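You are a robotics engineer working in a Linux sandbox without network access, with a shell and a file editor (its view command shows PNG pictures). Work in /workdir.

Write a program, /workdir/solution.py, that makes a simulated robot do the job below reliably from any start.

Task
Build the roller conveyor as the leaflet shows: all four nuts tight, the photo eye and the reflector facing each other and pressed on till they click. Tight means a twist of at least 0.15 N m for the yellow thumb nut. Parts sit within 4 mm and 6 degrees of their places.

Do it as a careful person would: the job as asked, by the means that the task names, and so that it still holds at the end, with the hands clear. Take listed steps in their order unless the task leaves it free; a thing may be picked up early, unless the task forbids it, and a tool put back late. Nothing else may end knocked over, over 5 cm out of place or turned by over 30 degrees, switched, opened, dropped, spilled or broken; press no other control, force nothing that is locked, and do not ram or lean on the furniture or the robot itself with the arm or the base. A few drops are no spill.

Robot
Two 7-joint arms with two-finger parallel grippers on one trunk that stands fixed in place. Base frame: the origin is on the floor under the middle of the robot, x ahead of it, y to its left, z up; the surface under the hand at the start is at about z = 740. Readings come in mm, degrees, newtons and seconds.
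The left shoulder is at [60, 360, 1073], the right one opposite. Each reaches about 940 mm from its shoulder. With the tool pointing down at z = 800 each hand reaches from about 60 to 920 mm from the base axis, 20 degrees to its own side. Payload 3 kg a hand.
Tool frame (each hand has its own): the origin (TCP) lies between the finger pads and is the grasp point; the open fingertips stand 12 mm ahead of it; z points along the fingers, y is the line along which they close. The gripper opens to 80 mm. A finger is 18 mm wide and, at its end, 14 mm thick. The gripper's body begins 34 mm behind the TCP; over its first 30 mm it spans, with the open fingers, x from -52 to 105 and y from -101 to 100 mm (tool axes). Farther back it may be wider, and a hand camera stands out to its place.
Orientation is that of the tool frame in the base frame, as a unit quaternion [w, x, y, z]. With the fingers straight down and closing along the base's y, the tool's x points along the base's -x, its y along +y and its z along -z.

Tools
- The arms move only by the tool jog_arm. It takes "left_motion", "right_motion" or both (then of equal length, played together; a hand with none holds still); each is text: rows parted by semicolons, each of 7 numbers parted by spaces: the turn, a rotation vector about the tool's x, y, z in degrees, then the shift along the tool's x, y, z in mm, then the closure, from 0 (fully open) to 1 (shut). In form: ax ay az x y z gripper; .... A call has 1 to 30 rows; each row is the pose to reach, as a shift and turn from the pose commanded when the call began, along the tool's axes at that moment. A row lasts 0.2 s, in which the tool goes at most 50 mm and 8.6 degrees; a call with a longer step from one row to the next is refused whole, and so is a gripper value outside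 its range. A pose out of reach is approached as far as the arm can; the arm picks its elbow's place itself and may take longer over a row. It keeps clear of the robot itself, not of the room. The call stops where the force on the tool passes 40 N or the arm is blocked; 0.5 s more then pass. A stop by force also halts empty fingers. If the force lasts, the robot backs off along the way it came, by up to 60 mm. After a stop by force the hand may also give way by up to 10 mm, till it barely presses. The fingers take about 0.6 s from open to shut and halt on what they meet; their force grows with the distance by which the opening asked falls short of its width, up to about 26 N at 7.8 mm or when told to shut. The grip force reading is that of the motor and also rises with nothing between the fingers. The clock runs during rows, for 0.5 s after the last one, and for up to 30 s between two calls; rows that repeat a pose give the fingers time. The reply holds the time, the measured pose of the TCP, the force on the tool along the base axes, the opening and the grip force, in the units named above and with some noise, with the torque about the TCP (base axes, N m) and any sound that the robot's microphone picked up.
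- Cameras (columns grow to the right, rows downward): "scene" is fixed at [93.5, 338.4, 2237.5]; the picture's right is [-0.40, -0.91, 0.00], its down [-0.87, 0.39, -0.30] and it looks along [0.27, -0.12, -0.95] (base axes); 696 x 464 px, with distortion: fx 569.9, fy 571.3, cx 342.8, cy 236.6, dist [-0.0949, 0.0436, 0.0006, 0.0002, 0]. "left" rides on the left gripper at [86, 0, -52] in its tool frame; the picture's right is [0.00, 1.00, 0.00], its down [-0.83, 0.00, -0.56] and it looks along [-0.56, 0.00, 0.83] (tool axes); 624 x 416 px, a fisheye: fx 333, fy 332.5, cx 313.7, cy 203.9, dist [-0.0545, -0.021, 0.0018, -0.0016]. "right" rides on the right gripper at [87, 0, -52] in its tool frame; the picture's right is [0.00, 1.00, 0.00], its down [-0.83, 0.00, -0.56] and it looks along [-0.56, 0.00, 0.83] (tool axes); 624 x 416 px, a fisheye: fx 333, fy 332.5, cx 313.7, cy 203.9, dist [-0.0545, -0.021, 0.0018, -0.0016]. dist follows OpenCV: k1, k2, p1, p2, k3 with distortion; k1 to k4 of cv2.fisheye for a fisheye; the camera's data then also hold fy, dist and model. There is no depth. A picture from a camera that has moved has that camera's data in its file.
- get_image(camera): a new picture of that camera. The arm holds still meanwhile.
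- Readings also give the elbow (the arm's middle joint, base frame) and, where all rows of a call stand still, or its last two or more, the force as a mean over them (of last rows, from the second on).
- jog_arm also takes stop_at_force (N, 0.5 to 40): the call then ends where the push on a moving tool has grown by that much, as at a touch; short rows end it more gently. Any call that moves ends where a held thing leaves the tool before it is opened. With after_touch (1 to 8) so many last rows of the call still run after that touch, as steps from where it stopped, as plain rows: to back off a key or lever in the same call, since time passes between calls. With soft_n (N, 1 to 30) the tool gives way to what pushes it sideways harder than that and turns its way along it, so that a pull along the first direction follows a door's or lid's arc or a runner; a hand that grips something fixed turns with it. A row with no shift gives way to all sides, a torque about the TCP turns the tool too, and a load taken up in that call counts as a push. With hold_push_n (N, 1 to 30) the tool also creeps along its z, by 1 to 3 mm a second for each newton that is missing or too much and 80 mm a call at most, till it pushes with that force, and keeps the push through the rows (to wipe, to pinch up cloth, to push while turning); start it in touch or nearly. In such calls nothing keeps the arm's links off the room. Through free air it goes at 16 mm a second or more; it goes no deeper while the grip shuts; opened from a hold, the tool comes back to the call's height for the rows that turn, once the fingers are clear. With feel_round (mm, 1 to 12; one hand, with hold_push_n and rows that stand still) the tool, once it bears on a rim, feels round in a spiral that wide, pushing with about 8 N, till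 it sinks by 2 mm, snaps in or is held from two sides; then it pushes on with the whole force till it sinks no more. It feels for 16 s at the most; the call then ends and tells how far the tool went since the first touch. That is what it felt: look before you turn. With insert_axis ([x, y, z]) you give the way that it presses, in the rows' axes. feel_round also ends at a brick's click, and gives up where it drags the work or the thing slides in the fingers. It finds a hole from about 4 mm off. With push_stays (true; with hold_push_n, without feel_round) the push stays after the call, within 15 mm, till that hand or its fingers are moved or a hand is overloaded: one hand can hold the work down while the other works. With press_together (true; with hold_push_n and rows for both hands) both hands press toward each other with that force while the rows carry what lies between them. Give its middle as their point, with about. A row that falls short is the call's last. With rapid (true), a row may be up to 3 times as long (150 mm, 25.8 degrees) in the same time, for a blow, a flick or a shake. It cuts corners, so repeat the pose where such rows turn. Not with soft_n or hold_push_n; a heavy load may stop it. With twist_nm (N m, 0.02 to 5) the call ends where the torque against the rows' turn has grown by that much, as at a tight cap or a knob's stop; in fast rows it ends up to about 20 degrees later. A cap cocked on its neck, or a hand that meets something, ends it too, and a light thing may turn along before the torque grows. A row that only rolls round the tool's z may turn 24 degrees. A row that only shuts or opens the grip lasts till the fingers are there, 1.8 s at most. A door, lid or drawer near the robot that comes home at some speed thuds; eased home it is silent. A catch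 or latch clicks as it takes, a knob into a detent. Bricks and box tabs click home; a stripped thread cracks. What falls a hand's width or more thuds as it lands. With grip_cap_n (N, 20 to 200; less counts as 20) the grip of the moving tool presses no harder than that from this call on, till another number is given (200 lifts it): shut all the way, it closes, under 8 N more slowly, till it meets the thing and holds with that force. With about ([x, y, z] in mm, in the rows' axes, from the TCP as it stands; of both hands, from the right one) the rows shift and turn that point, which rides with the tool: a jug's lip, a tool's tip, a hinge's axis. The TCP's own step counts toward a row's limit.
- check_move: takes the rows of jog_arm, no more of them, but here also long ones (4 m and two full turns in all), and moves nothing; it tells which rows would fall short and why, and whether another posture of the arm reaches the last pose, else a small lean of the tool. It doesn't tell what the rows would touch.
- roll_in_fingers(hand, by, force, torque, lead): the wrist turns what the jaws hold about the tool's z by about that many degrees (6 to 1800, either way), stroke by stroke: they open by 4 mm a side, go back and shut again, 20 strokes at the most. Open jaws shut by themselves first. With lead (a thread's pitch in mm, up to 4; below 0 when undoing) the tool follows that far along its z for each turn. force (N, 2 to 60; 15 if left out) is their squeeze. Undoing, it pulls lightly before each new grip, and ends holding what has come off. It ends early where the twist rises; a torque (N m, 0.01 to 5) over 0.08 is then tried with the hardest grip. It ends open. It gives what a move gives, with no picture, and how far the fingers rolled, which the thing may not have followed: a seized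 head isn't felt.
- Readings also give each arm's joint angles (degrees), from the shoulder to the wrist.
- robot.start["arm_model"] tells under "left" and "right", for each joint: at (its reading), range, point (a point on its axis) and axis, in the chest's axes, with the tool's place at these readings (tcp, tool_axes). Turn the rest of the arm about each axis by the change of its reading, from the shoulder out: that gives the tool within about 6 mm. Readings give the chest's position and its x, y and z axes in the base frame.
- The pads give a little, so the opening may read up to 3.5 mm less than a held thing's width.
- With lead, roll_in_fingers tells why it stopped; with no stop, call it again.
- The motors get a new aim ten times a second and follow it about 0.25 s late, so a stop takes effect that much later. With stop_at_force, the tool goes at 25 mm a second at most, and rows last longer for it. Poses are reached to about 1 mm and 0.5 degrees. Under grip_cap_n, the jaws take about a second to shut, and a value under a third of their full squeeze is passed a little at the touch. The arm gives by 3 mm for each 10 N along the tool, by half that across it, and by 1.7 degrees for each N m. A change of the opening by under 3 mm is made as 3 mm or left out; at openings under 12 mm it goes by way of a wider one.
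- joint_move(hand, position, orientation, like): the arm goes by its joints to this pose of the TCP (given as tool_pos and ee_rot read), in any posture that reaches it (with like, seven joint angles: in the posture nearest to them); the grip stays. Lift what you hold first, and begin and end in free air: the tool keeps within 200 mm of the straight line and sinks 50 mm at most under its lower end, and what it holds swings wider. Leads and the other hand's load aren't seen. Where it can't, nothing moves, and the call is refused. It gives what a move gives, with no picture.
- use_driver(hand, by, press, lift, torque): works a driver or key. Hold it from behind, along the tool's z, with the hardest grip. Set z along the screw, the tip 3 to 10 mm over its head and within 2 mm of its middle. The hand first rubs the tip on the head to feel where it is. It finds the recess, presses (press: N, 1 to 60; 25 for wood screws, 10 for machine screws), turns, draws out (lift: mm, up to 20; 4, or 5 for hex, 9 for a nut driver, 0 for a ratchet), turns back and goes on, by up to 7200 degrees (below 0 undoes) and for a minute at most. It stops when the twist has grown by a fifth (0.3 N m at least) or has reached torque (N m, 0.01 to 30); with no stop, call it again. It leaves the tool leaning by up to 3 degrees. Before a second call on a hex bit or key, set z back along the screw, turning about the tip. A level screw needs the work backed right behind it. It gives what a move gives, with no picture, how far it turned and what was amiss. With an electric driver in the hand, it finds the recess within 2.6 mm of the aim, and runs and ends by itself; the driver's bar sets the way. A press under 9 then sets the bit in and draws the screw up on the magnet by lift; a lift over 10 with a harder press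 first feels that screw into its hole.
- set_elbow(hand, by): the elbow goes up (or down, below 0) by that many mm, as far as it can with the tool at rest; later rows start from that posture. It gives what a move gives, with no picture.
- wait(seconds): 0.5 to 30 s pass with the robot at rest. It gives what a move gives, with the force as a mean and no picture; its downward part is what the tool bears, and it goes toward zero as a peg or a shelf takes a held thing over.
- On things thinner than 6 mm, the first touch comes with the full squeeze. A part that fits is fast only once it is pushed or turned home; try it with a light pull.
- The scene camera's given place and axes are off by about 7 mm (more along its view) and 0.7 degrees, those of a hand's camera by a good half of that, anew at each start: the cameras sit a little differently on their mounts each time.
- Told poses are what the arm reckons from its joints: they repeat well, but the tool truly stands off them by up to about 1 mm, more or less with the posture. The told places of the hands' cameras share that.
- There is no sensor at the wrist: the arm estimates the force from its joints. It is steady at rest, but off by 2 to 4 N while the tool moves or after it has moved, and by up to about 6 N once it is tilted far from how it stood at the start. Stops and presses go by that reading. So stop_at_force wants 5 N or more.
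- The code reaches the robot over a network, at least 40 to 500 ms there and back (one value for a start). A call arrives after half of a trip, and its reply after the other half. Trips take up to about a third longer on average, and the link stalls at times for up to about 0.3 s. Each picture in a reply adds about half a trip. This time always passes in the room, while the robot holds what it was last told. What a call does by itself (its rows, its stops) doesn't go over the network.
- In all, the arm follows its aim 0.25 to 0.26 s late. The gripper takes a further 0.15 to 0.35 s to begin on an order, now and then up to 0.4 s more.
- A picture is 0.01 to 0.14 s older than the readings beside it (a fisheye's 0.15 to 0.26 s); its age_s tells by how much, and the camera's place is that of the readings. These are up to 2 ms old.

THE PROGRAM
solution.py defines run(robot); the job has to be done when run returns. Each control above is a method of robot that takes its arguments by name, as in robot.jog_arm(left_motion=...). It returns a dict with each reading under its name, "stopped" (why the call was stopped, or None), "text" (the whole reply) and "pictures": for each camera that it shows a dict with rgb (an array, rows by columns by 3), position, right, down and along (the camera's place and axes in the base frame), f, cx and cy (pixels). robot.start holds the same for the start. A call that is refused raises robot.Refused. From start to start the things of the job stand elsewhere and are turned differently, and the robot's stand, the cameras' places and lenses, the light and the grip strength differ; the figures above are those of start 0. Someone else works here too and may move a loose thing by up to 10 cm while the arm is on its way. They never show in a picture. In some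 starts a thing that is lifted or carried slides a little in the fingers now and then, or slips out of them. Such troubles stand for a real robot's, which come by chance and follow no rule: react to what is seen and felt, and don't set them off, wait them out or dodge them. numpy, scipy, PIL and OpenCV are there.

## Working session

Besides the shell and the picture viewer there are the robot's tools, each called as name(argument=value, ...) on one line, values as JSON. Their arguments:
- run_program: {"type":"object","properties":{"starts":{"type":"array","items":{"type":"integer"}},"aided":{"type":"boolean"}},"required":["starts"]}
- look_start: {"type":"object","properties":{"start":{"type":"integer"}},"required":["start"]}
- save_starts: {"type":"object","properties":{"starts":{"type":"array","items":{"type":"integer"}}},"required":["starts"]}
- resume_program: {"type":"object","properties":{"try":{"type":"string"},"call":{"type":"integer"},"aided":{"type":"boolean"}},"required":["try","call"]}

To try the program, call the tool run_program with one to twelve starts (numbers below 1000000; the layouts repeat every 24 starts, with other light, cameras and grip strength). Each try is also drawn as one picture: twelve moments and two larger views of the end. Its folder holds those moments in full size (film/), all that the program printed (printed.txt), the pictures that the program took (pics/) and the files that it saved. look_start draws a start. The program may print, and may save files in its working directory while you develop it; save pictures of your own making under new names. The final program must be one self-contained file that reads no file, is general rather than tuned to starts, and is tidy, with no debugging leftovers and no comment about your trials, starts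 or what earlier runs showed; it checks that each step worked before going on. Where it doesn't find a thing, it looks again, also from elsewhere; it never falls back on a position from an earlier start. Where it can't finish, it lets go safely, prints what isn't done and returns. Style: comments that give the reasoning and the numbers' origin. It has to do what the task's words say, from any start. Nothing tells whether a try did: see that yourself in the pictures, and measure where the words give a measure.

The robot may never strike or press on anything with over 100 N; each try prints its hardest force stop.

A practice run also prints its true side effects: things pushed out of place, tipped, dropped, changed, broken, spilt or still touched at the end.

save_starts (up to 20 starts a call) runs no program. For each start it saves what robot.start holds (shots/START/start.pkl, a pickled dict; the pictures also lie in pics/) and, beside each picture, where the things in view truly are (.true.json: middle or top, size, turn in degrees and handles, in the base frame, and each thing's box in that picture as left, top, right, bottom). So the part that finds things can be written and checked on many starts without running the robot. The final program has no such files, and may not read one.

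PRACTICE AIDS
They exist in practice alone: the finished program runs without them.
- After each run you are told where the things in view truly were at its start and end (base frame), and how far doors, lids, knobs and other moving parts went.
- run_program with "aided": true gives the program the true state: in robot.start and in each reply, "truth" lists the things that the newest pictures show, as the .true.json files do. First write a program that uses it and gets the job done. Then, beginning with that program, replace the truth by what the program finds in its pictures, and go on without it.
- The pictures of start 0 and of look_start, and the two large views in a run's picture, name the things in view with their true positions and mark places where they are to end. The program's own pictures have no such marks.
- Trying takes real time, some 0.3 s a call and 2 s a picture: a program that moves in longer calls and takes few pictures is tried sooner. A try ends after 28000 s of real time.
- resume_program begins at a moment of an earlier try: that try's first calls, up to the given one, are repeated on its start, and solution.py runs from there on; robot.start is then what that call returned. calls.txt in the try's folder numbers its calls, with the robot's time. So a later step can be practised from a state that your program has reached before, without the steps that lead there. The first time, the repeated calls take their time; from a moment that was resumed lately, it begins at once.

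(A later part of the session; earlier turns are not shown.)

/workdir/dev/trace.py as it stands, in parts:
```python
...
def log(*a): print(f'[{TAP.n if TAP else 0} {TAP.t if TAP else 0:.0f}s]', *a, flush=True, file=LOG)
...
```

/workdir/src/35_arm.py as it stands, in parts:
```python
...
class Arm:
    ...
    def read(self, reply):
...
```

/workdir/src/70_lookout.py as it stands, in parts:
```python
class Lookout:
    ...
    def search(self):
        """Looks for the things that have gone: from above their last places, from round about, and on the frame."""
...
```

run_program(starts=[10,11,12,13,14,15,16,17,18,19], aided=true)

```text
start 10: the program ran to its end; ended at 2487 s after 1277 calls; force stops 1, the hardest at 40 N; side effects: none; picture: runs/038_start10/film.png
truly, at the start (base frame, mm): grey roller middle [542.0, 377.0, 751.0], turned 154.0 degrees; grey roller middle [693.0, -300.0, 759.0], turned -102.0 degrees; grey roller middle [675.0, 262.0, 759.0], turned -92.0 degrees; grey roller middle [669.0, 177.0, 751.0], turned -83.0 degrees; grey roller middle [702.0, -258.0, 759.0], turned -102.0 degrees; blue roller middle [676.0, 306.0, 759.0], turned -92.0 degrees; grey roller middle [643.0, -475.0, 751.0], turned 16.0 degrees; blue roller middle [852.0, -402.0, 751.0], turned 77.0 degrees; white guide rail middle [497.0, -83.0, 748.0], turned -99.0 degrees; white guide rail middle [561.0, -97.0, 748.0], turned 90.0 degrees; red end stop middle [535.0, -460.0, 764.0], turned -60.0 degrees; yellow thumb nut middle [516.0, 151.0, 748.0], turned 78.0 degrees; yellow thumb nut middle [434.0, 135.0, 748.0], turned 45.0 degrees; yellow thumb nut middle [444.0, 274.0, 748.0], turned 80.0 degrees; yellow thumb nut middle [774.0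, 205.0, 748.0], turned -128.0 degrees; black photo eye middle [571.0, -287.0, 752.0], turned 178.0 degrees
truly, at the end (base frame, mm): grey roller middle [666.0, -123.0, 802.0], turned -90.0 degrees; grey roller middle [666.0, 28.0, 802.0], turned -90.0 degrees; grey roller middle [666.0, -10.0, 802.0], turned -90.0 degrees; grey roller middle [666.0, 105.0, 802.0], turned 90.0 degrees; grey roller middle [666.0, 66.0, 802.0], turned -90.0 degrees; blue roller middle [666.0, -84.0, 802.0], turned -90.0 degrees; grey roller middle [666.0, -48.0, 802.0], turned -90.0 degrees; blue roller middle [665.0, -162.0, 802.0], turned 90.0 degrees; white guide rail middle [718.0, -29.0, 818.0], turned -90.0 degrees; white guide rail middle [614.0, -29.0, 818.0], turned 90.0 degrees; red end stop middle [665.0, -196.0, 811.0], turned -90.0 degrees; yellow thumb nut middle [613.0, 86.0, 834.0], turned 23.0 degrees; yellow thumb nut middle [717.0, -142.0, 834.0], turned -6.0 degrees; yellow thumb nut middle [613.0, -142.0, 834.0], turned 35.0 degrees; yellow thumb nut middle [717.0, 86.0, 834.0], turned -170.0 degrees; black photo eye middle [582.0, -85.0, 837.0], turned -90.0 degrees
mounted 17 setbacks 5 [] | [1277 2487s] end cpu 290

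start 11: the program ran to its end; ended at 1949 s after 918 calls; force stops 0; side effects: none; picture: runs/038_start11/film.png
truly, at the start (base frame, mm): grey roller middle [712.0, 518.0, 751.0], turned 93.0 degrees; grey roller middle [777.0, -441.0, 751.0], turned -22.0 degrees; grey roller middle [702.0, 358.0, 759.0], turned -94.0 degrees; grey roller middle [518.0, 429.0, 751.0], turned -89.0 degrees; grey roller middle [555.0, -20.0, 751.0], turned 1.0 degrees; blue roller middle [705.0, 402.0, 759.0], turned -94.0 degrees; grey roller middle [695.0, -325.0, 759.0], turned -90.0 degrees; blue roller middle [497.0, -204.0, 751.0], turned -9.0 degrees; white guide rail middle [494.0, 46.0, 748.0], turned -93.0 degrees; white guide rail middle [592.0, 249.0, 748.0], turned -178.0 degrees; red end stop middle [428.0, -75.0, 764.0], turned 173.0 degrees; yellow thumb nut middle [436.0, 68.0, 748.0], turned 146.0 degrees; yellow thumb nut middle [434.0, 121.0, 748.0], turned 103.0 degrees; yellow thumb nut middle [412.0, 230.0, 748.0], turned 30.0 degrees; yellow thumb nut middle [530.0, 317.0, 748.0], turned 0.0 degrees; black photo eye middle [634.0, -419.0, 752.0], turned 125.0 degrees
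truly, at the end (base frame, mm): grey roller middle [666.0, 54.0, 802.0], turned 90.0 degrees; grey roller middle [666.0, 205.0, 802.0], turned 90.0 degrees; grey roller middle [666.0, 129.0, 802.0], turned -90.0 degrees; grey roller middle [664.0, -23.0, 802.0], turned 90.0 degrees; grey roller middle [666.0, 92.0, 802.0], turned -90.0 degrees; blue roller middle [664.0, -61.0, 802.0], turned 90.0 degrees; grey roller middle [666.0, 167.0, 802.0], turned -90.0 degrees; blue roller middle [691.0, 39.0, 764.0], turned 153.0 degrees; white guide rail middle [696.0, 113.0, 821.0], turned -85.0 degrees; white guide rail middle [613.0, 72.0, 818.0], turned 90.0 degrees; red end stop middle [665.0, -95.0, 811.0], turned 90.0 degrees; yellow thumb nut middle [652.0, 146.0, 809.0], turned 20.0 degrees; yellow thumb nut middle [717.0, 186.0, 834.0], turned 91.0 degrees; yellow thumb nut middle [717.0, -42.0, 834.0], turned 19.0 degrees; yellow thumb nut middle [613.0, 186.0, 834.0], turned -57.0 degrees; black photo eye middle [582.0, 15.0, 837.0], turned -89.0 degrees
mounted 17 setbacks 3 ['no blue roller can be reached', 'no guide rail can be reached', 'no thumb nut is to be seen'] | [918 1949s] end cpu 212

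start 12: the program ran to its end; ended at 2317 s after 1117 calls; force stops 0; side effects: none; picture: runs/038_start12/film.png
truly, at the start (base frame, mm): grey roller middle [447.0, 442.0, 751.0], turned 175.0 degrees; grey roller middle [468.0, -468.0, 751.0], turned 112.0 degrees; grey roller middle [394.0, 248.0, 751.0], turned -46.0 degrees; grey roller middle [442.0, 14.0, 751.0], turned 0.0 degrees; grey roller middle [753.0, -320.0, 756.0], turned 78.0 degrees; blue roller middle [673.0, 436.0, 751.0], turned 18.0 degrees; grey roller middle [747.0, -490.0, 751.0], turned 84.0 degrees; blue roller middle [705.0, -378.0, 759.0], turned 86.0 degrees; white guide rail middle [378.0, -43.0, 748.0], turned -86.0 degrees; white guide rail middle [424.0, -31.0, 748.0], turned -89.0 degrees; red end stop middle [430.0, -347.0, 764.0], turned 29.0 degrees; yellow thumb nut middle [374.0, 142.0, 748.0], turned -175.0 degrees; yellow thumb nut middle [313.0, 195.0, 748.0], turned -75.0 degrees; yellow thumb nut middle [321.0, -60.0, 748.0], turned 168.0 degrees; yellow thumb nut middle [336.0, 353.0, 748.0], turned -146.0 degrees; black photo eye middle [427.0, -246.0, 752.0], turned -136.0 degrees
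truly, at the end (base frame, mm): grey roller middle [565.0, 28.0, 802.0], turned -90.0 degrees; grey roller middle [566.0, 105.0, 802.0], turned 90.0 degrees; grey roller middle [566.0, 66.0, 802.0], turned -90.0 degrees; grey roller middle [566.0, -123.0, 802.0], turned -90.0 degrees; grey roller middle [564.0, -10.0, 802.0], turned -90.0 degrees; blue roller middle [548.0, -4.0, 764.0], turned -73.0 degrees; grey roller middle [566.0, -47.0, 802.0], turned 90.0 degrees; blue roller middle [565.0, -162.0, 802.0], turned 90.0 degrees; white guide rail middle [618.0, -28.0, 818.0], turned -90.0 degrees; white guide rail middle [495.0, -109.0, 767.0], turned 92.0 degrees; red end stop middle [564.0, -196.0, 811.0], turned -90.0 degrees; yellow thumb nut middle [617.0, -142.0, 834.0], turned 113.0 degrees; yellow thumb nut middle [513.0, 86.0, 834.0], turned 174.0 degrees; yellow thumb nut middle [617.0, 86.0, 834.0], turned 132.0 degrees; yellow thumb nut middle [513.0, -142.0, 834.0], turned 129.0 degrees; black photo eye middle [482.0, -85.0, 837.0], turned -90.0 degrees
mounted 17 setbacks 3 ['no blue roller can be reached', 'no guide rail can be reached'] | [1117 2317s] end cpu 163

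start 13: the program ran to its end; ended at 2045 s after 990 calls; force stops 0; side effects: roll roller3 on the floor; roll roller5 on the floor; roll eye on the floor; picture: runs/038_start13/film.png
truly, at the start (base frame, mm): grey roller middle [785.0, 321.0, 751.0], turned 8.0 degrees; grey roller middle [816.0, -499.0, 751.0], turned 100.0 degrees; grey roller middle [687.0, 374.0, 759.0], turned 4.0 degrees; grey roller middle [437.0, 320.0, 751.0], turned 10.0 degrees; grey roller middle [828.0, -342.0, 751.0], turned -32.0 degrees; blue roller middle [527.0, 356.0, 751.0], turned 122.0 degrees; grey roller middle [573.0, -399.0, 751.0], turned -104.0 degrees; blue roller middle [533.0, -181.0, 751.0], turned -97.0 degrees; white guide rail middle [445.0, 13.0, 748.0], turned 99.0 degrees; white guide rail middle [538.0, 58.0, 748.0], turned 93.0 degrees; red end stop middle [518.0, -280.0, 764.0], turned 162.0 degrees; yellow thumb nut middle [555.0, 468.0, 748.0], turned -67.0 degrees; yellow thumb nut middle [494.0, 243.0, 748.0], turned 143.0 degrees; yellow thumb nut middle [619.0, 411.0, 748.0], turned -38.0 degrees; yellow thumb nut middle [430.0, 221.0, 748.0], turned 17.0 degrees; black photo eye middle [591.0, -264.0, 752.0], turned -90.0 degrees
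truly, at the end (base frame, mm): grey roller middle [666.0, -74.0, 802.0], turned 90.0 degrees; grey roller middle [666.0, 116.0, 802.0], turned 90.0 degrees; grey roller middle [666.0, 78.0, 802.0], turned 90.0 degrees; grey roller middle [472.0, 660.0, 11.0], turned -128.0 degrees; grey roller middle [666.0, 2.0, 802.0], turned -90.0 degrees; grey roller middle [666.0, 41.0, 802.0], turned -90.0 degrees; blue roller middle [665.0, -35.0, 802.0], turned -90.0 degrees; white guide rail middle [717.0, 21.0, 818.0], turned 90.0 degrees; white guide rail middle [614.0, 22.0, 818.0], turned 90.0 degrees; red end stop middle [665.0, -146.0, 811.0], turned 90.0 degrees; yellow thumb nut middle [717.0, 136.0, 834.0], turned 170.0 degrees; yellow thumb nut middle [722.0, 200.0, 748.0], turned -3.0 degrees; yellow thumb nut middle [613.0, 136.0, 834.0], turned 179.0 degrees; yellow thumb nut middle [717.0, -92.0, 834.0], turned -31.0 degrees; black photo eye middle [333.0, 150.0, 12.0], turned -85.0 degrees; orange reflector middle [750.0, -35.0, 837.0], turned -90.0 degrees
mounted 15 setbacks 3 ['no blue roller is to be seen', 'no grey roller can be reached', 'no thumb nut can be reached', 'no photo eye can be reached'] | [990 2045s] end cpu 188

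start 14: the program ran to its end; ended at 2137 s after 991 calls; force stops 0; side effects: none; picture: runs/038_start14/film.png
truly, at the start (base frame, mm): grey roller middle [645.0, 435.0, 759.0], turned -90.0 degrees; grey roller middle [577.0, -420.0, 751.0], turned -78.0 degrees; grey roller middle [705.0, 286.0, 753.0], turned 0.0 degrees; grey roller middle [493.0, 301.0, 751.0], turned -1.0 degrees; grey roller middle [564.0, -337.0, 756.0], turned -92.0 degrees; blue roller middle [645.0, 391.0, 759.0], turned -90.0 degrees; grey roller middle [397.0, -308.0, 751.0], turned -64.0 degrees; blue roller middle [765.0, -327.0, 751.0], turned 10.0 degrees; white guide rail middle [426.0, 73.0, 748.0], turned -92.0 degrees; white guide rail middle [488.0, 72.0, 748.0], turned -83.0 degrees; red end stop middle [515.0, -241.0, 764.0], turned 38.0 degrees; yellow thumb nut middle [483.0, 433.0, 748.0], turned 24.0 degrees; yellow thumb nut middle [376.0, 143.0, 748.0], turned 2.0 degrees; yellow thumb nut middle [445.0, 345.0, 748.0], turned -27.0 degrees; yellow thumb nut middle [697.0, 533.0, 748.0], turned 164.0 degrees; black photo eye middle [447.0, -148.0, 752.0], turned 100.0 degrees
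truly, at the end (base frame, mm): grey roller middle [616.0, 90.0, 802.0], turned -90.0 degrees; grey roller middle [616.0, 128.0, 802.0], turned -90.0 degrees; grey roller middle [615.0, 166.0, 802.0], turned 90.0 degrees; grey roller middle [616.0, 53.0, 802.0], turned 90.0 degrees; grey roller middle [616.0, -23.0, 802.0], turned -90.0 degrees; blue roller middle [616.0, -61.0, 802.0], turned -90.0 degrees; grey roller middle [615.0, 205.0, 802.0], turned -90.0 degrees; blue roller middle [616.0, 16.0, 802.0], turned -90.0 degrees; white guide rail middle [667.0, 71.0, 818.0], turned -90.0 degrees; white guide rail middle [563.0, 72.0, 818.0], turned -90.0 degrees; red end stop middle [615.0, -96.0, 811.0], turned -90.0 degrees; yellow thumb nut middle [563.0, 186.0, 834.0], turned -179.0 degrees; yellow thumb nut middle [667.0, -42.0, 834.0], turned -49.0 degrees; yellow thumb nut middle [563.0, -42.0, 834.0], turned -80.0 degrees; yellow thumb nut middle [667.0, 186.0, 834.0], turned 45.0 degrees; black photo eye middle [532.0, 15.0, 837.0], turned -90.0 degrees
mounted 17 setbacks 3 [] | [991 2137s] end cpu 132

start 15: the program ran to its end; ended at 3035 s after 1571 calls; force stops 0; side effects: none; picture: runs/038_start15/film.png
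truly, at the start (base frame, mm): grey roller middle [885.0, 285.0, 751.0], turned 39.0 degrees; grey roller middle [552.0, -285.0, 751.0], turned -56.0 degrees; grey roller middle [773.0, 498.0, 751.0], turned -154.0 degrees; grey roller middle [668.0, 449.0, 751.0], turned 134.0 degrees; grey roller middle [540.0, -426.0, 751.0], turned 89.0 degrees; blue roller middle [564.0, 323.0, 751.0], turned 92.0 degrees; grey roller middle [883.0, -305.0, 751.0], turned 88.0 degrees; blue roller middle [795.0, -135.0, 751.0], turned -23.0 degrees; white guide rail middle [468.0, -39.0, 748.0], turned 93.0 degrees; white guide rail middle [550.0, 19.0, 748.0], turned -94.0 degrees; red end stop middle [458.0, -314.0, 764.0], turned 174.0 degrees; yellow thumb nut middle [456.0, 190.0, 748.0], turned 73.0 degrees; yellow thumb nut middle [471.0, 262.0, 748.0], turned -47.0 degrees; yellow thumb nut middle [533.0, 244.0, 748.0], turned -72.0 degrees; yellow thumb nut middle [803.0, 143.0, 748.0], turned 93.0 degrees; black photo eye middle [725.0, -471.0, 752.0], turned -134.0 degrees
truly, at the end (base frame, mm): grey roller middle [666.0, 117.0, 802.0], turned 90.0 degrees; grey roller middle [666.0, 2.0, 802.0], turned -90.0 degrees; grey roller middle [666.0, -73.0, 802.0], turned -90.0 degrees; grey roller middle [666.0, 40.0, 802.0], turned 90.0 degrees; grey roller middle [666.0, 78.0, 802.0], turned -90.0 degrees; blue roller middle [666.0, -36.0, 802.0], turned 90.0 degrees; grey roller middle [664.0, 155.0, 802.0], turned 90.0 degrees; blue roller middle [664.0, -112.0, 802.0], turned 90.0 degrees; white guide rail middle [613.0, 23.0, 818.0], turned 90.0 degrees; white guide rail middle [717.0, 21.0, 818.0], turned -90.0 degrees; red end stop middle [666.0, -146.0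, 811.0], turned 90.0 degrees; yellow thumb nut middle [717.0, 136.0, 834.0], turned 153.0 degrees; yellow thumb nut middle [717.0, -92.0, 834.0], turned 12.0 degrees; yellow thumb nut middle [613.0, 136.0, 834.0], turned 5.0 degrees; yellow thumb nut middle [613.0, -92.0, 834.0], turned -132.0 degrees; black photo eye middle [582.0, -35.0, 837.0], turned -89.0 degrees
mounted 17 setbacks 9 [] | [1571 3035s] end cpu 245

start 16: the program ran to its end; ended at 2258 s after 997 calls; force stops 1, the hardest at 40 N; side effects: none; picture: runs/038_start16/film.png
truly, at the start (base frame, mm): grey roller middle [727.0, 425.0, 751.0], turned 152.0 degrees; grey roller middle [695.0, -315.0, 759.0], turned -95.0 degrees; grey roller middle [641.0, 240.0, 759.0], turned -95.0 degrees; grey roller middle [637.0, 196.0, 759.0], turned -95.0 degrees; grey roller middle [482.0, -264.0, 751.0], turned -26.0 degrees; blue roller middle [412.0, 265.0, 751.0], turned -177.0 degrees; grey roller middle [490.0, -480.0, 751.0], turned -158.0 degrees; blue roller middle [636.0, -268.0, 756.0], turned -91.0 degrees; white guide rail middle [425.0, -45.0, 748.0], turned -90.0 degrees; white guide rail middle [511.0, -27.0, 748.0], turned -89.0 degrees; red end stop middle [486.0, -369.0, 764.0], turned -82.0 degrees; yellow thumb nut middle [734.0, -135.0, 748.0], turned 157.0 degrees; yellow thumb nut middle [819.0, 295.0, 748.0], turned 79.0 degrees; yellow thumb nut middle [449.0, 152.0, 748.0], turned -27.0 degrees; yellow thumb nut middle [739.0, 17.0, 748.0], turned -116.0 degrees; black photo eye middle [384.0, -246.0, 752.0], turned 60.0 degrees
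truly, at the end (base frame, mm): grey roller middle [593.0, -12.0, 764.0], turned 70.0 degrees; grey roller middle [616.0, 105.0, 802.0], turned -90.0 degrees; grey roller middle [616.0, 28.0, 802.0], turned -90.0 degrees; grey roller middle [616.0, 66.0, 802.0], turned -90.0 degrees; grey roller middle [616.0, -46.0, 802.0], turned -90.0 degrees; blue roller middle [615.0, -162.0, 802.0], turned -90.0 degrees; grey roller middle [616.0, -122.0, 802.0], turned 90.0 degrees; blue roller middle [615.0, -86.0, 802.0], turned -90.0 degrees; white guide rail middle [668.0, -29.0, 818.0], turned -90.0 degrees; white guide rail middle [564.0, -28.0, 818.0], turned -90.0 degrees; red end stop middle [615.0, -196.0, 811.0], turned 90.0 degrees; yellow thumb nut middle [667.0, -142.0, 834.0], turned 30.0 degrees; yellow thumb nut middle [563.0, -142.0, 834.0], turned -171.0 degrees; yellow thumb nut middle [667.0, 86.0, 834.0], turned -82.0 degrees; yellow thumb nut middle [563.0, 86.0, 834.0], turned -60.0 degrees; black photo eye middle [532.0, -85.0, 837.0], turned -90.0 degrees
mounted 17 setbacks 3 ['no grey roller can be reached'] | [997 2258s] end cpu 118

start 17: the program ran to its end; ended at 2497 s after 1043 calls; force stops 0; side effects: none; picture: runs/038_start17/film.png
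truly, at the start (base frame, mm): grey roller middle [483.0, 443.0, 751.0], turned -35.0 degrees; grey roller middle [427.0, -374.0, 751.0], turned 66.0 degrees; grey roller middle [686.0, 476.0, 751.0], turned -96.0 degrees; grey roller middle [684.0, 213.0, 751.0], turned -64.0 degrees; grey roller middle [729.0, -344.0, 753.0], turned -91.0 degrees; blue roller middle [819.0, 367.0, 751.0], turned 2.0 degrees; grey roller middle [761.0, -172.0, 751.0], turned 179.0 degrees; blue roller middle [737.0, -439.0, 751.0], turned 158.0 degrees; white guide rail middle [425.0, 5.0, 748.0], turned -90.0 degrees; white guide rail middle [492.0, 153.0, 748.0], turned -88.0 degrees; red end stop middle [472.0, -232.0, 764.0], turned 165.0 degrees; yellow thumb nut middle [372.0, -148.0, 748.0], turned 132.0 degrees; yellow thumb nut middle [424.0, 215.0, 748.0], turned -87.0 degrees; yellow thumb nut middle [412.0, 357.0, 748.0], turned 173.0 degrees; yellow thumb nut middle [380.0, 159.0, 748.0], turned -63.0 degrees; black photo eye middle [638.0, -191.0, 752.0], turned 177.0 degrees
truly, at the end (base frame, mm): grey roller middle [616.0, 41.0, 802.0], turned -90.0 degrees; grey roller middle [616.0, 154.0, 802.0], turned 90.0 degrees; grey roller middle [616.0, 3.0, 802.0], turned -90.0 degrees; grey roller middle [615.0, 117.0, 802.0], turned -90.0 degrees; grey roller middle [616.0, -74.0, 802.0], turned -90.0 degrees; blue roller middle [616.0, -36.0, 802.0], turned 90.0 degrees; grey roller middle [616.0, 78.0, 802.0], turned 90.0 degrees; blue roller middle [616.0, -112.0, 802.0], turned -90.0 degrees; white guide rail middle [563.0, 22.0, 818.0], turned 90.0 degrees; white guide rail middle [667.0, 22.0, 818.0], turned -90.0 degrees; red end stop middle [615.0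, -146.0, 811.0], turned 90.0 degrees; yellow thumb nut middle [667.0, 136.0, 834.0], turned 84.0 degrees; yellow thumb nut middle [605.0, -17.0, 813.0], turned 154.0 degrees; yellow thumb nut middle [563.0, -92.0, 834.0], turned 120.0 degrees; yellow thumb nut middle [563.0, 136.0, 834.0], turned -118.0 degrees; black photo eye middle [532.0, -35.0, 837.0], turned -89.0 degrees
mounted 17 setbacks 5 ['no thumb nut can be reached'] | [1043 2496s] end cpu 165

start 18: the program ran to its end; ended at 1774 s after 904 calls; force stops 0; side effects: roll nut1 on the floor; picture: runs/038_start18/film.png
truly, at the start (base frame, mm): grey roller middle [748.0, 413.0, 751.0], turned -104.0 degrees; grey roller middle [785.0, -310.0, 758.0], turned 91.0 degrees; grey roller middle [808.0, 186.0, 753.0], turned 167.0 degrees; grey roller middle [530.0, 324.0, 751.0], turned 115.0 degrees; grey roller middle [532.0, -345.0, 751.0], turned -167.0 degrees; blue roller middle [745.0, 291.0, 759.0], turned -90.0 degrees; grey roller middle [873.0, -475.0, 751.0], turned 68.0 degrees; blue roller middle [716.0, -418.0, 751.0], turned -33.0 degrees; white guide rail middle [521.0, -75.0, 748.0], turned -92.0 degrees; white guide rail middle [575.0, -75.0, 748.0], turned 96.0 degrees; red end stop middle [633.0, -293.0, 764.0], turned -81.0 degrees; yellow thumb nut middle [584.0, 122.0, 748.0], turned -7.0 degrees; yellow thumb nut middle [611.0, 189.0, 748.0], turned 163.0 degrees; yellow thumb nut middle [505.0, 164.0, 748.0], turned -29.0 degrees; yellow thumb nut middle [474.0, -21.0, 748.0], turned -20.0 degrees; black photo eye middle [757.0, -556.0, 752.0], turned 102.0 degrees
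truly, at the end (base frame, mm): grey roller middle [715.0, -48.0, 802.0], turned -90.0 degrees; grey roller middle [716.0, 28.0, 802.0], turned 90.0 degrees; grey roller middle [716.0, 67.0, 802.0], turned -90.0 degrees; grey roller middle [716.0, 105.0, 802.0], turned -90.0 degrees; grey roller middle [716.0, -122.0, 802.0], turned 90.0 degrees; blue roller middle [715.0, -162.0, 802.0], turned 90.0 degrees; grey roller middle [716.0, -10.0, 802.0], turned 90.0 degrees; blue roller middle [716.0, -84.0, 802.0], turned -90.0 degrees; white guide rail middle [767.0, -28.0, 818.0], turned -90.0 degrees; white guide rail middle [663.0, -28.0, 818.0], turned 90.0 degrees; red end stop middle [716.0, -196.0, 805.0], turned -90.0 degrees; yellow thumb nut middle [583.0, 120.0, 748.0], turned -6.0 degrees; yellow thumb nut middle [767.0, -142.0, 834.0], turned -64.0 degrees; yellow thumb nut middle [767.0, 86.0, 834.0], turned -54.0 degrees; black photo eye middle [632.0, -85.0, 837.0], turned -89.0 degrees; orange reflector middle [800.0, -85.0, 837.0], turned -90.0 degrees
mounted 15 setbacks 4 ['no thumb nut can be reached', 'no thumb nut can be reached', 'no end stop can be reached'] | [904 1774s] end cpu 209

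start 19: the program ran to its end; ended at 2782 s after 1272 calls; force stops 0; side effects: roll eye on the floor; picture: runs/038_start19/film.png
truly, at the start (base frame, mm): grey roller middle [552.0, 439.0, 751.0], turned -109.0 degrees; grey roller middle [440.0, -389.0, 751.0], turned 169.0 degrees; grey roller middle [470.0, 207.0, 751.0], turned 139.0 degrees; grey roller middle [701.0, 161.0, 751.0], turned -88.0 degrees; grey roller middle [710.0, -307.0, 759.0], turned -96.0 degrees; blue roller middle [667.0, 298.0, 759.0], turned -87.0 degrees; grey roller middle [604.0, -496.0, 751.0], turned 79.0 degrees; blue roller middle [624.0, -547.0, 751.0], turned -61.0 degrees; white guide rail middle [441.0, -116.0, 748.0], turned 98.0 degrees; white guide rail middle [530.0, -21.0, 748.0], turned -90.0 degrees; red end stop middle [531.0, -270.0, 764.0], turned 17.0 degrees; yellow thumb nut middle [779.0, -40.0, 748.0], turned 88.0 degrees; yellow thumb nut middle [509.0, 314.0, 748.0], turned -91.0 degrees; yellow thumb nut middle [795.0, 206.0, 748.0], turned 175.0 degrees; yellow thumb nut middle [458.0, 296.0, 748.0], turned -25.0 degrees; black photo eye middle [598.0, -359.0, 752.0], turned -66.0 degrees
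truly, at the end (base frame, mm): grey roller middle [666.0, -47.0, 802.0], turned -90.0 degrees; grey roller middle [666.0, -123.0, 802.0], turned 90.0 degrees; grey roller middle [666.0, -8.0, 802.0], turned 90.0 degrees; grey roller middle [666.0, 66.0, 802.0], turned -90.0 degrees; grey roller middle [666.0, 28.0, 802.0], turned -90.0 degrees; blue roller middle [666.0, -84.0, 802.0], turned -90.0 degrees; grey roller middle [666.0, 105.0, 802.0], turned 90.0 degrees; blue roller middle [665.0, -162.0, 802.0], turned -90.0 degrees; white guide rail middle [717.0, -28.0, 818.0], turned 90.0 degrees; white guide rail middle [613.0, -27.0, 818.0], turned -90.0 degrees; red end stop middle [665.0, -196.0, 811.0], turned -90.0 degrees; yellow thumb nut middle [717.0, -142.0, 834.0], turned 152.0 degrees; yellow thumb nut middle [613.0, 86.0, 834.0], turned -131.0 degrees; yellow thumb nut middle [717.0, 86.0, 834.0], turned 127.0 degrees; yellow thumb nut middle [613.0, -142.0, 834.0], turned 23.0 degrees; black photo eye middle [209.0, -287.0, 12.0], turned 95.0 degrees
mounted 17 setbacks 8 ['no photo eye can be reached'] | [1272 2782s] end cpu 178
```

```bash
cd /workdir; for s in 10 11 12 13 14; do echo "=== $s"; python - <<E
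import re
L=open('runs/038_start$s/log.txt').read().split('\n')
on=0
for l in L:
    if 'DROP' in l or 'left the tool' in l: on=1
    if on and not re.search(r'missing|  load |refit|  insert|twist|tight',l): print(l[:170])
    if on and ('  seat' in l or 'GIVEN' in l): on=0
E
done
```

```text
=== 10
[397 545s] DROP grey roller (701,126,880) plate [ 35.6 170.8 129. ]
Trying again: dropped on purpose
[410 560s]   found grey roller (588,203,751) 117 up [-0. -0.  1.] 0.86 
[410 560s] PICK left grey roller (588,203,751) -> (666,105,802) lean 0 cost 1.4 cpu 59
[436 592s]   seat grey roller [0.3 0.4 0. ] [-0.   0.8  0.2] 0.85
[453 616s] DROP guide rail (665,-84,860) plate [ -1. -39. 109.]
Trying again: dropped on purpose
[499 674s]   rejected guide rail (561,-74,781) 0.58
[499 674s]   found guide rail (666,-54,760) 88 up [0. 1. 0.] 0.80 
[499 674s] PICK right photo eye (572,-288,752) -> (471,-45,752) lean 0 cost 0.0 cpu 82
[509 694s]   put down at (471,-45,752)
[523 711s] PICK left thumb nut (774,206,748) -> (486,60,748) lean 0 cost 0.0 cpu 85
[536 732s]   put down at (486,60,748)
[551 750s] PUSH right guide rail (562,-97,748) [ -0.2 -83.    0. ] lean 20 cost 4.9 cpu 89
[568 777s] PICK right guide rail (561,-175,748) -> (486,-240,748) lean 0 cost 1.4 cpu 92
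[573 784s]   gone guide rail (666,-54,760)
[579 792s]   put down at (486,-240,748)
[637 869s]   found guide rail (667,-47,820) -92 up [ 0. -0.  1.] 0.73 checked
[637 869s] PICK right guide rail (667,-47,820) -> (718,-28,818) lean 0 cost 2.3 cpu 109
[653 890s]   frame not registered
[680 920s]   seat guide rail [ 0.3 -0.4 -1.1] [-0.2  0.1 -0.2] 0.98
[805 1397s] DROP thumb nut (611,105,880) plate [-54.8 149.4 128.9]
Trying again: dropped on purpose
[836 1471s]   rejected thumb nut (382,-67,748) 0.00
[850 1500s]   rejected thumb nut (353,-72,743) 0.50
[873 1540s]   found thumb nut (609,106,833) -63 up [-0.  0.  1.] 0.90 checked
[873 1540s] PICK left thumb nut (609,106,833) -> (614,86,834) lean 2 cost 2.7 cpu 188
[923 1612s]   ! jog_arm stopped in row 6 (left hand): the force on the tool passed its limit at 40 N (the readings are from after the stop); the commanded pose is now the
[955 1825s]   seat thumb nut [0.1 1.1 0.5] [-0.2  0.4 -0. ] 0.94
[1065 2130s]   ! jog_arm stopped in row 3 (right hand): the held thing left the tool; the commanded pose is now the measured one
Trying again: the right arm was stopped: stopped in row 3 (right hand): the held thing left the tool; the commanded pose is now the measured one
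[1084 2158s]   rejected reflector (540,-77,751) 0.50
[1096 2185s]   rejected reflector (527,-70,749) 0.60
[1204 2379s]   found reflector (526,-69,752) 148 up [1. 0. 0.] 0.72 checked
[1204 2379s] PICK left reflector (526,-69,752) -> (751,-85,837) lean 30 cost 6.9 cpu 286
[1235 2426s]   ! jog_arm  heard: snap
[1240 2432s]   seat reflector [-0.   0.1  0.6] [-0.5 -0.1  0.2] 0.95
=== 11
[136 209s] DROP blue roller (627,-26,879) plate [-38.1 -80.4 128.1]
Trying again: dropped on purpose
[148 226s]   found blue roller (691,39,764) 63 up [ 0. -0.  1.] 0.81 
[148 226s] PUSH left grey roller (555,-20,751) [   1.4 -103.     0. ] lean 10 cost 3.2 cpu 71
[165 285s] PICK right grey roller (556,-120,751) -> (515,-185,751) lean 0 cost 0.9 cpu 106
[178 334s]   put down at (515,-185,751)
[192 350s] GIVEN UP no blue roller can be reached
[442 720s] DROP guide rail (696,94,880) plate [ 31.5  39.  128.3]
Trying again: dropped on purpose
[464 752s]   rejected guide rail (708,102,787) 0.45
[464 752s]   found guide rail (704,107,760) 91 up [0. 1. 0.] 0.78 
[464 752s] PICK right reflector (615,-160,752) -> (500,10,752) lean 15 cost 0.7 cpu 164
[476 776s]   put down at (500,10,752)
[490 794s] PUSH left guide rail (591,249,748) [-0.6 15.   0. ] lean 22 cost 3.0 cpu 166
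[507 816s] PICK left guide rail (591,261,748) -> (515,-215,748) lean 0 cost 0.5 cpu 166
[517 831s]   put down at (515,-215,748)
[531 850s] GIVEN UP no guide rail can be reached
[575 908s] DROP thumb nut (613,146,880) plate [-51.5  91.6 129. ]
Trying again: dropped on purpose
[611 971s]   rejected thumb nut (387,310,748) 0.00
[646 1026s] PICK left thumb nut (433,121,748) -> (716,186,834) lean 0 cost 0.0 cpu 204
[697 1302s]   seat thumb nut [1.5 0.1 0. ] [ 0.   0.6 -0. ] 0.91
=== 12
[138 221s] DROP blue roller (581,-47,860) plate [ 15.1  -3.  108.8]
Trying again: dropped on purpose
[160 252s]   found blue roller (561,-17,779) -168 up [-0.4 -0.   0.9] 0.79 checked
[160 252s] PICK left guide rail (379,-42,748) -> (791,331,748) lean 0 cost 0.1 cpu 43
[171 269s]   put down at (791,331,748)
[185 291s] PUSH right grey roller (443,15,751) [ -0.1 123.    0. ] lean 14 cost 3.6 cpu 47
[205 326s] PICK right grey roller (448,133,751) -> (476,211,751) lean 0 cost 0.7 cpu 48
[215 341s]   put down at (476,211,751)
[229 358s] PUSH left guide rail (425,-30,748) [-27.   -0.4   0. ] lean 14 cost 2.1 cpu 51
[247 386s] PICK right guide rail (403,-31,748) -> (370,-419,748) lean 15 cost 5.3 cpu 51
[262 410s]   put down at (370,-419,748)
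[276 429s] GIVEN UP no blue roller can be reached
[552 816s] DROP guide rail (490,-140,880) plate [-75.3 -96.  128.5]
Trying again: dropped on purpose
[573 851s]   rejected guide rail (498,-87,760) 0.68
[592 891s]   found guide rail (498,-87,760) 90 up [0. 1. 0.] 0.77 checked
[592 891s] PICK right photo eye (429,-246,752) -> (416,226,752) lean 0 cost 0.4 cpu 96
[602 914s]   put down at (416,226,752)
[618 935s] PICK right end stop (430,-346,764) -> (805,-269,764) lean 0 cost 0.6 cpu 103
[630 958s]   put down at (805,-269,764)
[646 980s] PICK right thumb nut (374,144,748) -> (550,-389,748) lean 0 cost 0.0 cpu 109
[660 1008s]   put down at (550,-389,748)
[674 1027s] PUSH right reflector (546,-260,752) [-23.5 -13.3   0. ] lean 10 cost 2.8 cpu 116
[689 1050s] PICK right reflector (527,-269,752) -> (460,-389,752) lean 15 cost 1.1 cpu 121
[699 1069s]   put down at (460,-389,752)
[713 1086s] GIVEN UP no guide rail can be reached
[729 1114s] DROP thumb nut (519,108,880) plate [-46.5 152.2 128.8]
[730 1116s]   ! jog_arm  heard: thud
Trying again: dropped on purpose
[742 1132s]   found thumb nut (414,90,748) -0 up [0. 0. 1.] 0.95 
[742 1132s] PICK left thumb nut (322,-58,748) -> (618,87,834) lean 0 cost 0.0 cpu 129
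[790 1365s]   seat thumb nut [-0.1  1.3 -0.1] [ 0.1  0.  -0. ] 0.93
=== 13
[138 219s] DROP blue roller (605,170,880) plate [-60.  164.9 128.6]
[140 222s]   ! jog_arm  heard: thud
Trying again: dropped on purpose
[141 224s]   ! joint_move  heard: thud
[144 227s]   gone grey roller (438,320,751)
[186 296s]   found grey roller (815,-55,745) -81 up [-0.  0.  1.] 0.72 checked
[204 325s] PICK left blue roller (533,-181,751) -> (665,-35,802) lean 8 cost 0.7 cpu 63
[232 366s]   seat blue roller [ 0.5  0.4 -0.8] [-0.   0.2  0. ] 0.88
[655 1001s] DROP thumb nut (675,131,880) plate [ 10.3 125.7 128.6]
[656 1002s]   ! jog_arm  heard: thud
Trying again: dropped on purpose
[669 1020s]   found thumb nut (721,201,748) 0 up [ 0.  0. -1.] 0.89 
[669 1020s] PICK left thumb nut (555,468,748) -> (717,136,834) lean 0 cost 0.0 cpu 105
[708 1249s]   seat thumb nut [-0.   1.3  0.2] [-0.3 -0.4 -0. ] 0.89
[897 1846s] DROP photo eye (596,-78,880) plate [-69.2 -82.7 128.8]
[899 1849s]   ! jog_arm  heard: thud, thud
Trying again: dropped on purpose
[919 1877s]   rejected photo eye (707,-158,765) 0.00
[932 1907s]   rejected photo eye (716,-129,773) 0.00
[944 1936s]   rejected photo eye (711,-135,769) 0.00
[958 1962s]   rejected photo eye (681,81,766) 0.66
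[988 2025s]   rejected photo eye (641,-154,765) 0.00
[988 2025s]   found photo eye (682,-156,769) 180 up [-1.  0.  0.] 0.73 
[988 2025s] GIVEN UP no photo eye can be reached
=== 14
[344 495s] DROP grey roller (564,135,861) plate [-51.3  80.4 109.2]
Trying again: dropped on purpose
[358 517s]   found grey roller (447,70,751) 92 up [ 0. -0.  1.] 0.81 
[358 517s] PUSH right grey roller (447,70,751) [   6.3 -147.9    0. ] lean 10 cost 6.5 cpu 49
[374 547s]   gone grey roller (453,-75,751)
[381 555s]   found grey roller (446,-9,751) 91 up [ 0. -0.  1.] 0.79 
[381 555s] PUSH right grey roller (446,-9,751) [  1.3 -53.    0. ] lean 14 cost 6.3 cpu 54
[395 577s] PUSH right grey roller (449,-57,751) [  0.3 -15.    0. ] lean 10 cost 4.3 cpu 56
[409 594s] PICK left grey roller (449,-70,751) -> (616,204,802) lean 0 cost 2.4 cpu 57
[435 630s]   seat grey roller [-0.3  0.8 -0.1] [ 0.   0.9 -0.2] 0.81
[449 652s] DROP guide rail (654,101,879) plate [ 38.   46.9 128.2]
Trying again: dropped on purpose
[496 726s]   found guide rail (652,64,819) 90 up [-0.  0.  1.] 0.81 checked
[496 726s] PICK right guide rail (652,64,819) -> (751,-201,748) lean 2 cost 2.0 cpu 89
[509 755s]   put down at (751,-201,748)
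[523 774s] PICK right guide rail (751,-202,748) -> (668,71,818) lean 0 cost 1.3 cpu 90
[554 811s]   seat guide rail [ 0.6 -0.8 -0.7] [-0.   0.1 -0.2] 1.00
[615 893s] DROP thumb nut (667,208,880) plate [ 51.1 153.3 128.9]
Trying again: dropped on purpose
[638 927s]   rejected thumb nut (671,174,761) 0.48
[672 980s]   found thumb nut (672,206,833) -70 up [-0. -0.  1.] 0.90 checked
[672 980s] PICK left thumb nut (672,206,833) -> (668,185,834) lean 2 cost 2.6 cpu 122
[718 1212s]   seat thumb nut [0.3 1.3 0.3] [-0.3  0.8  0. ] 0.93
```

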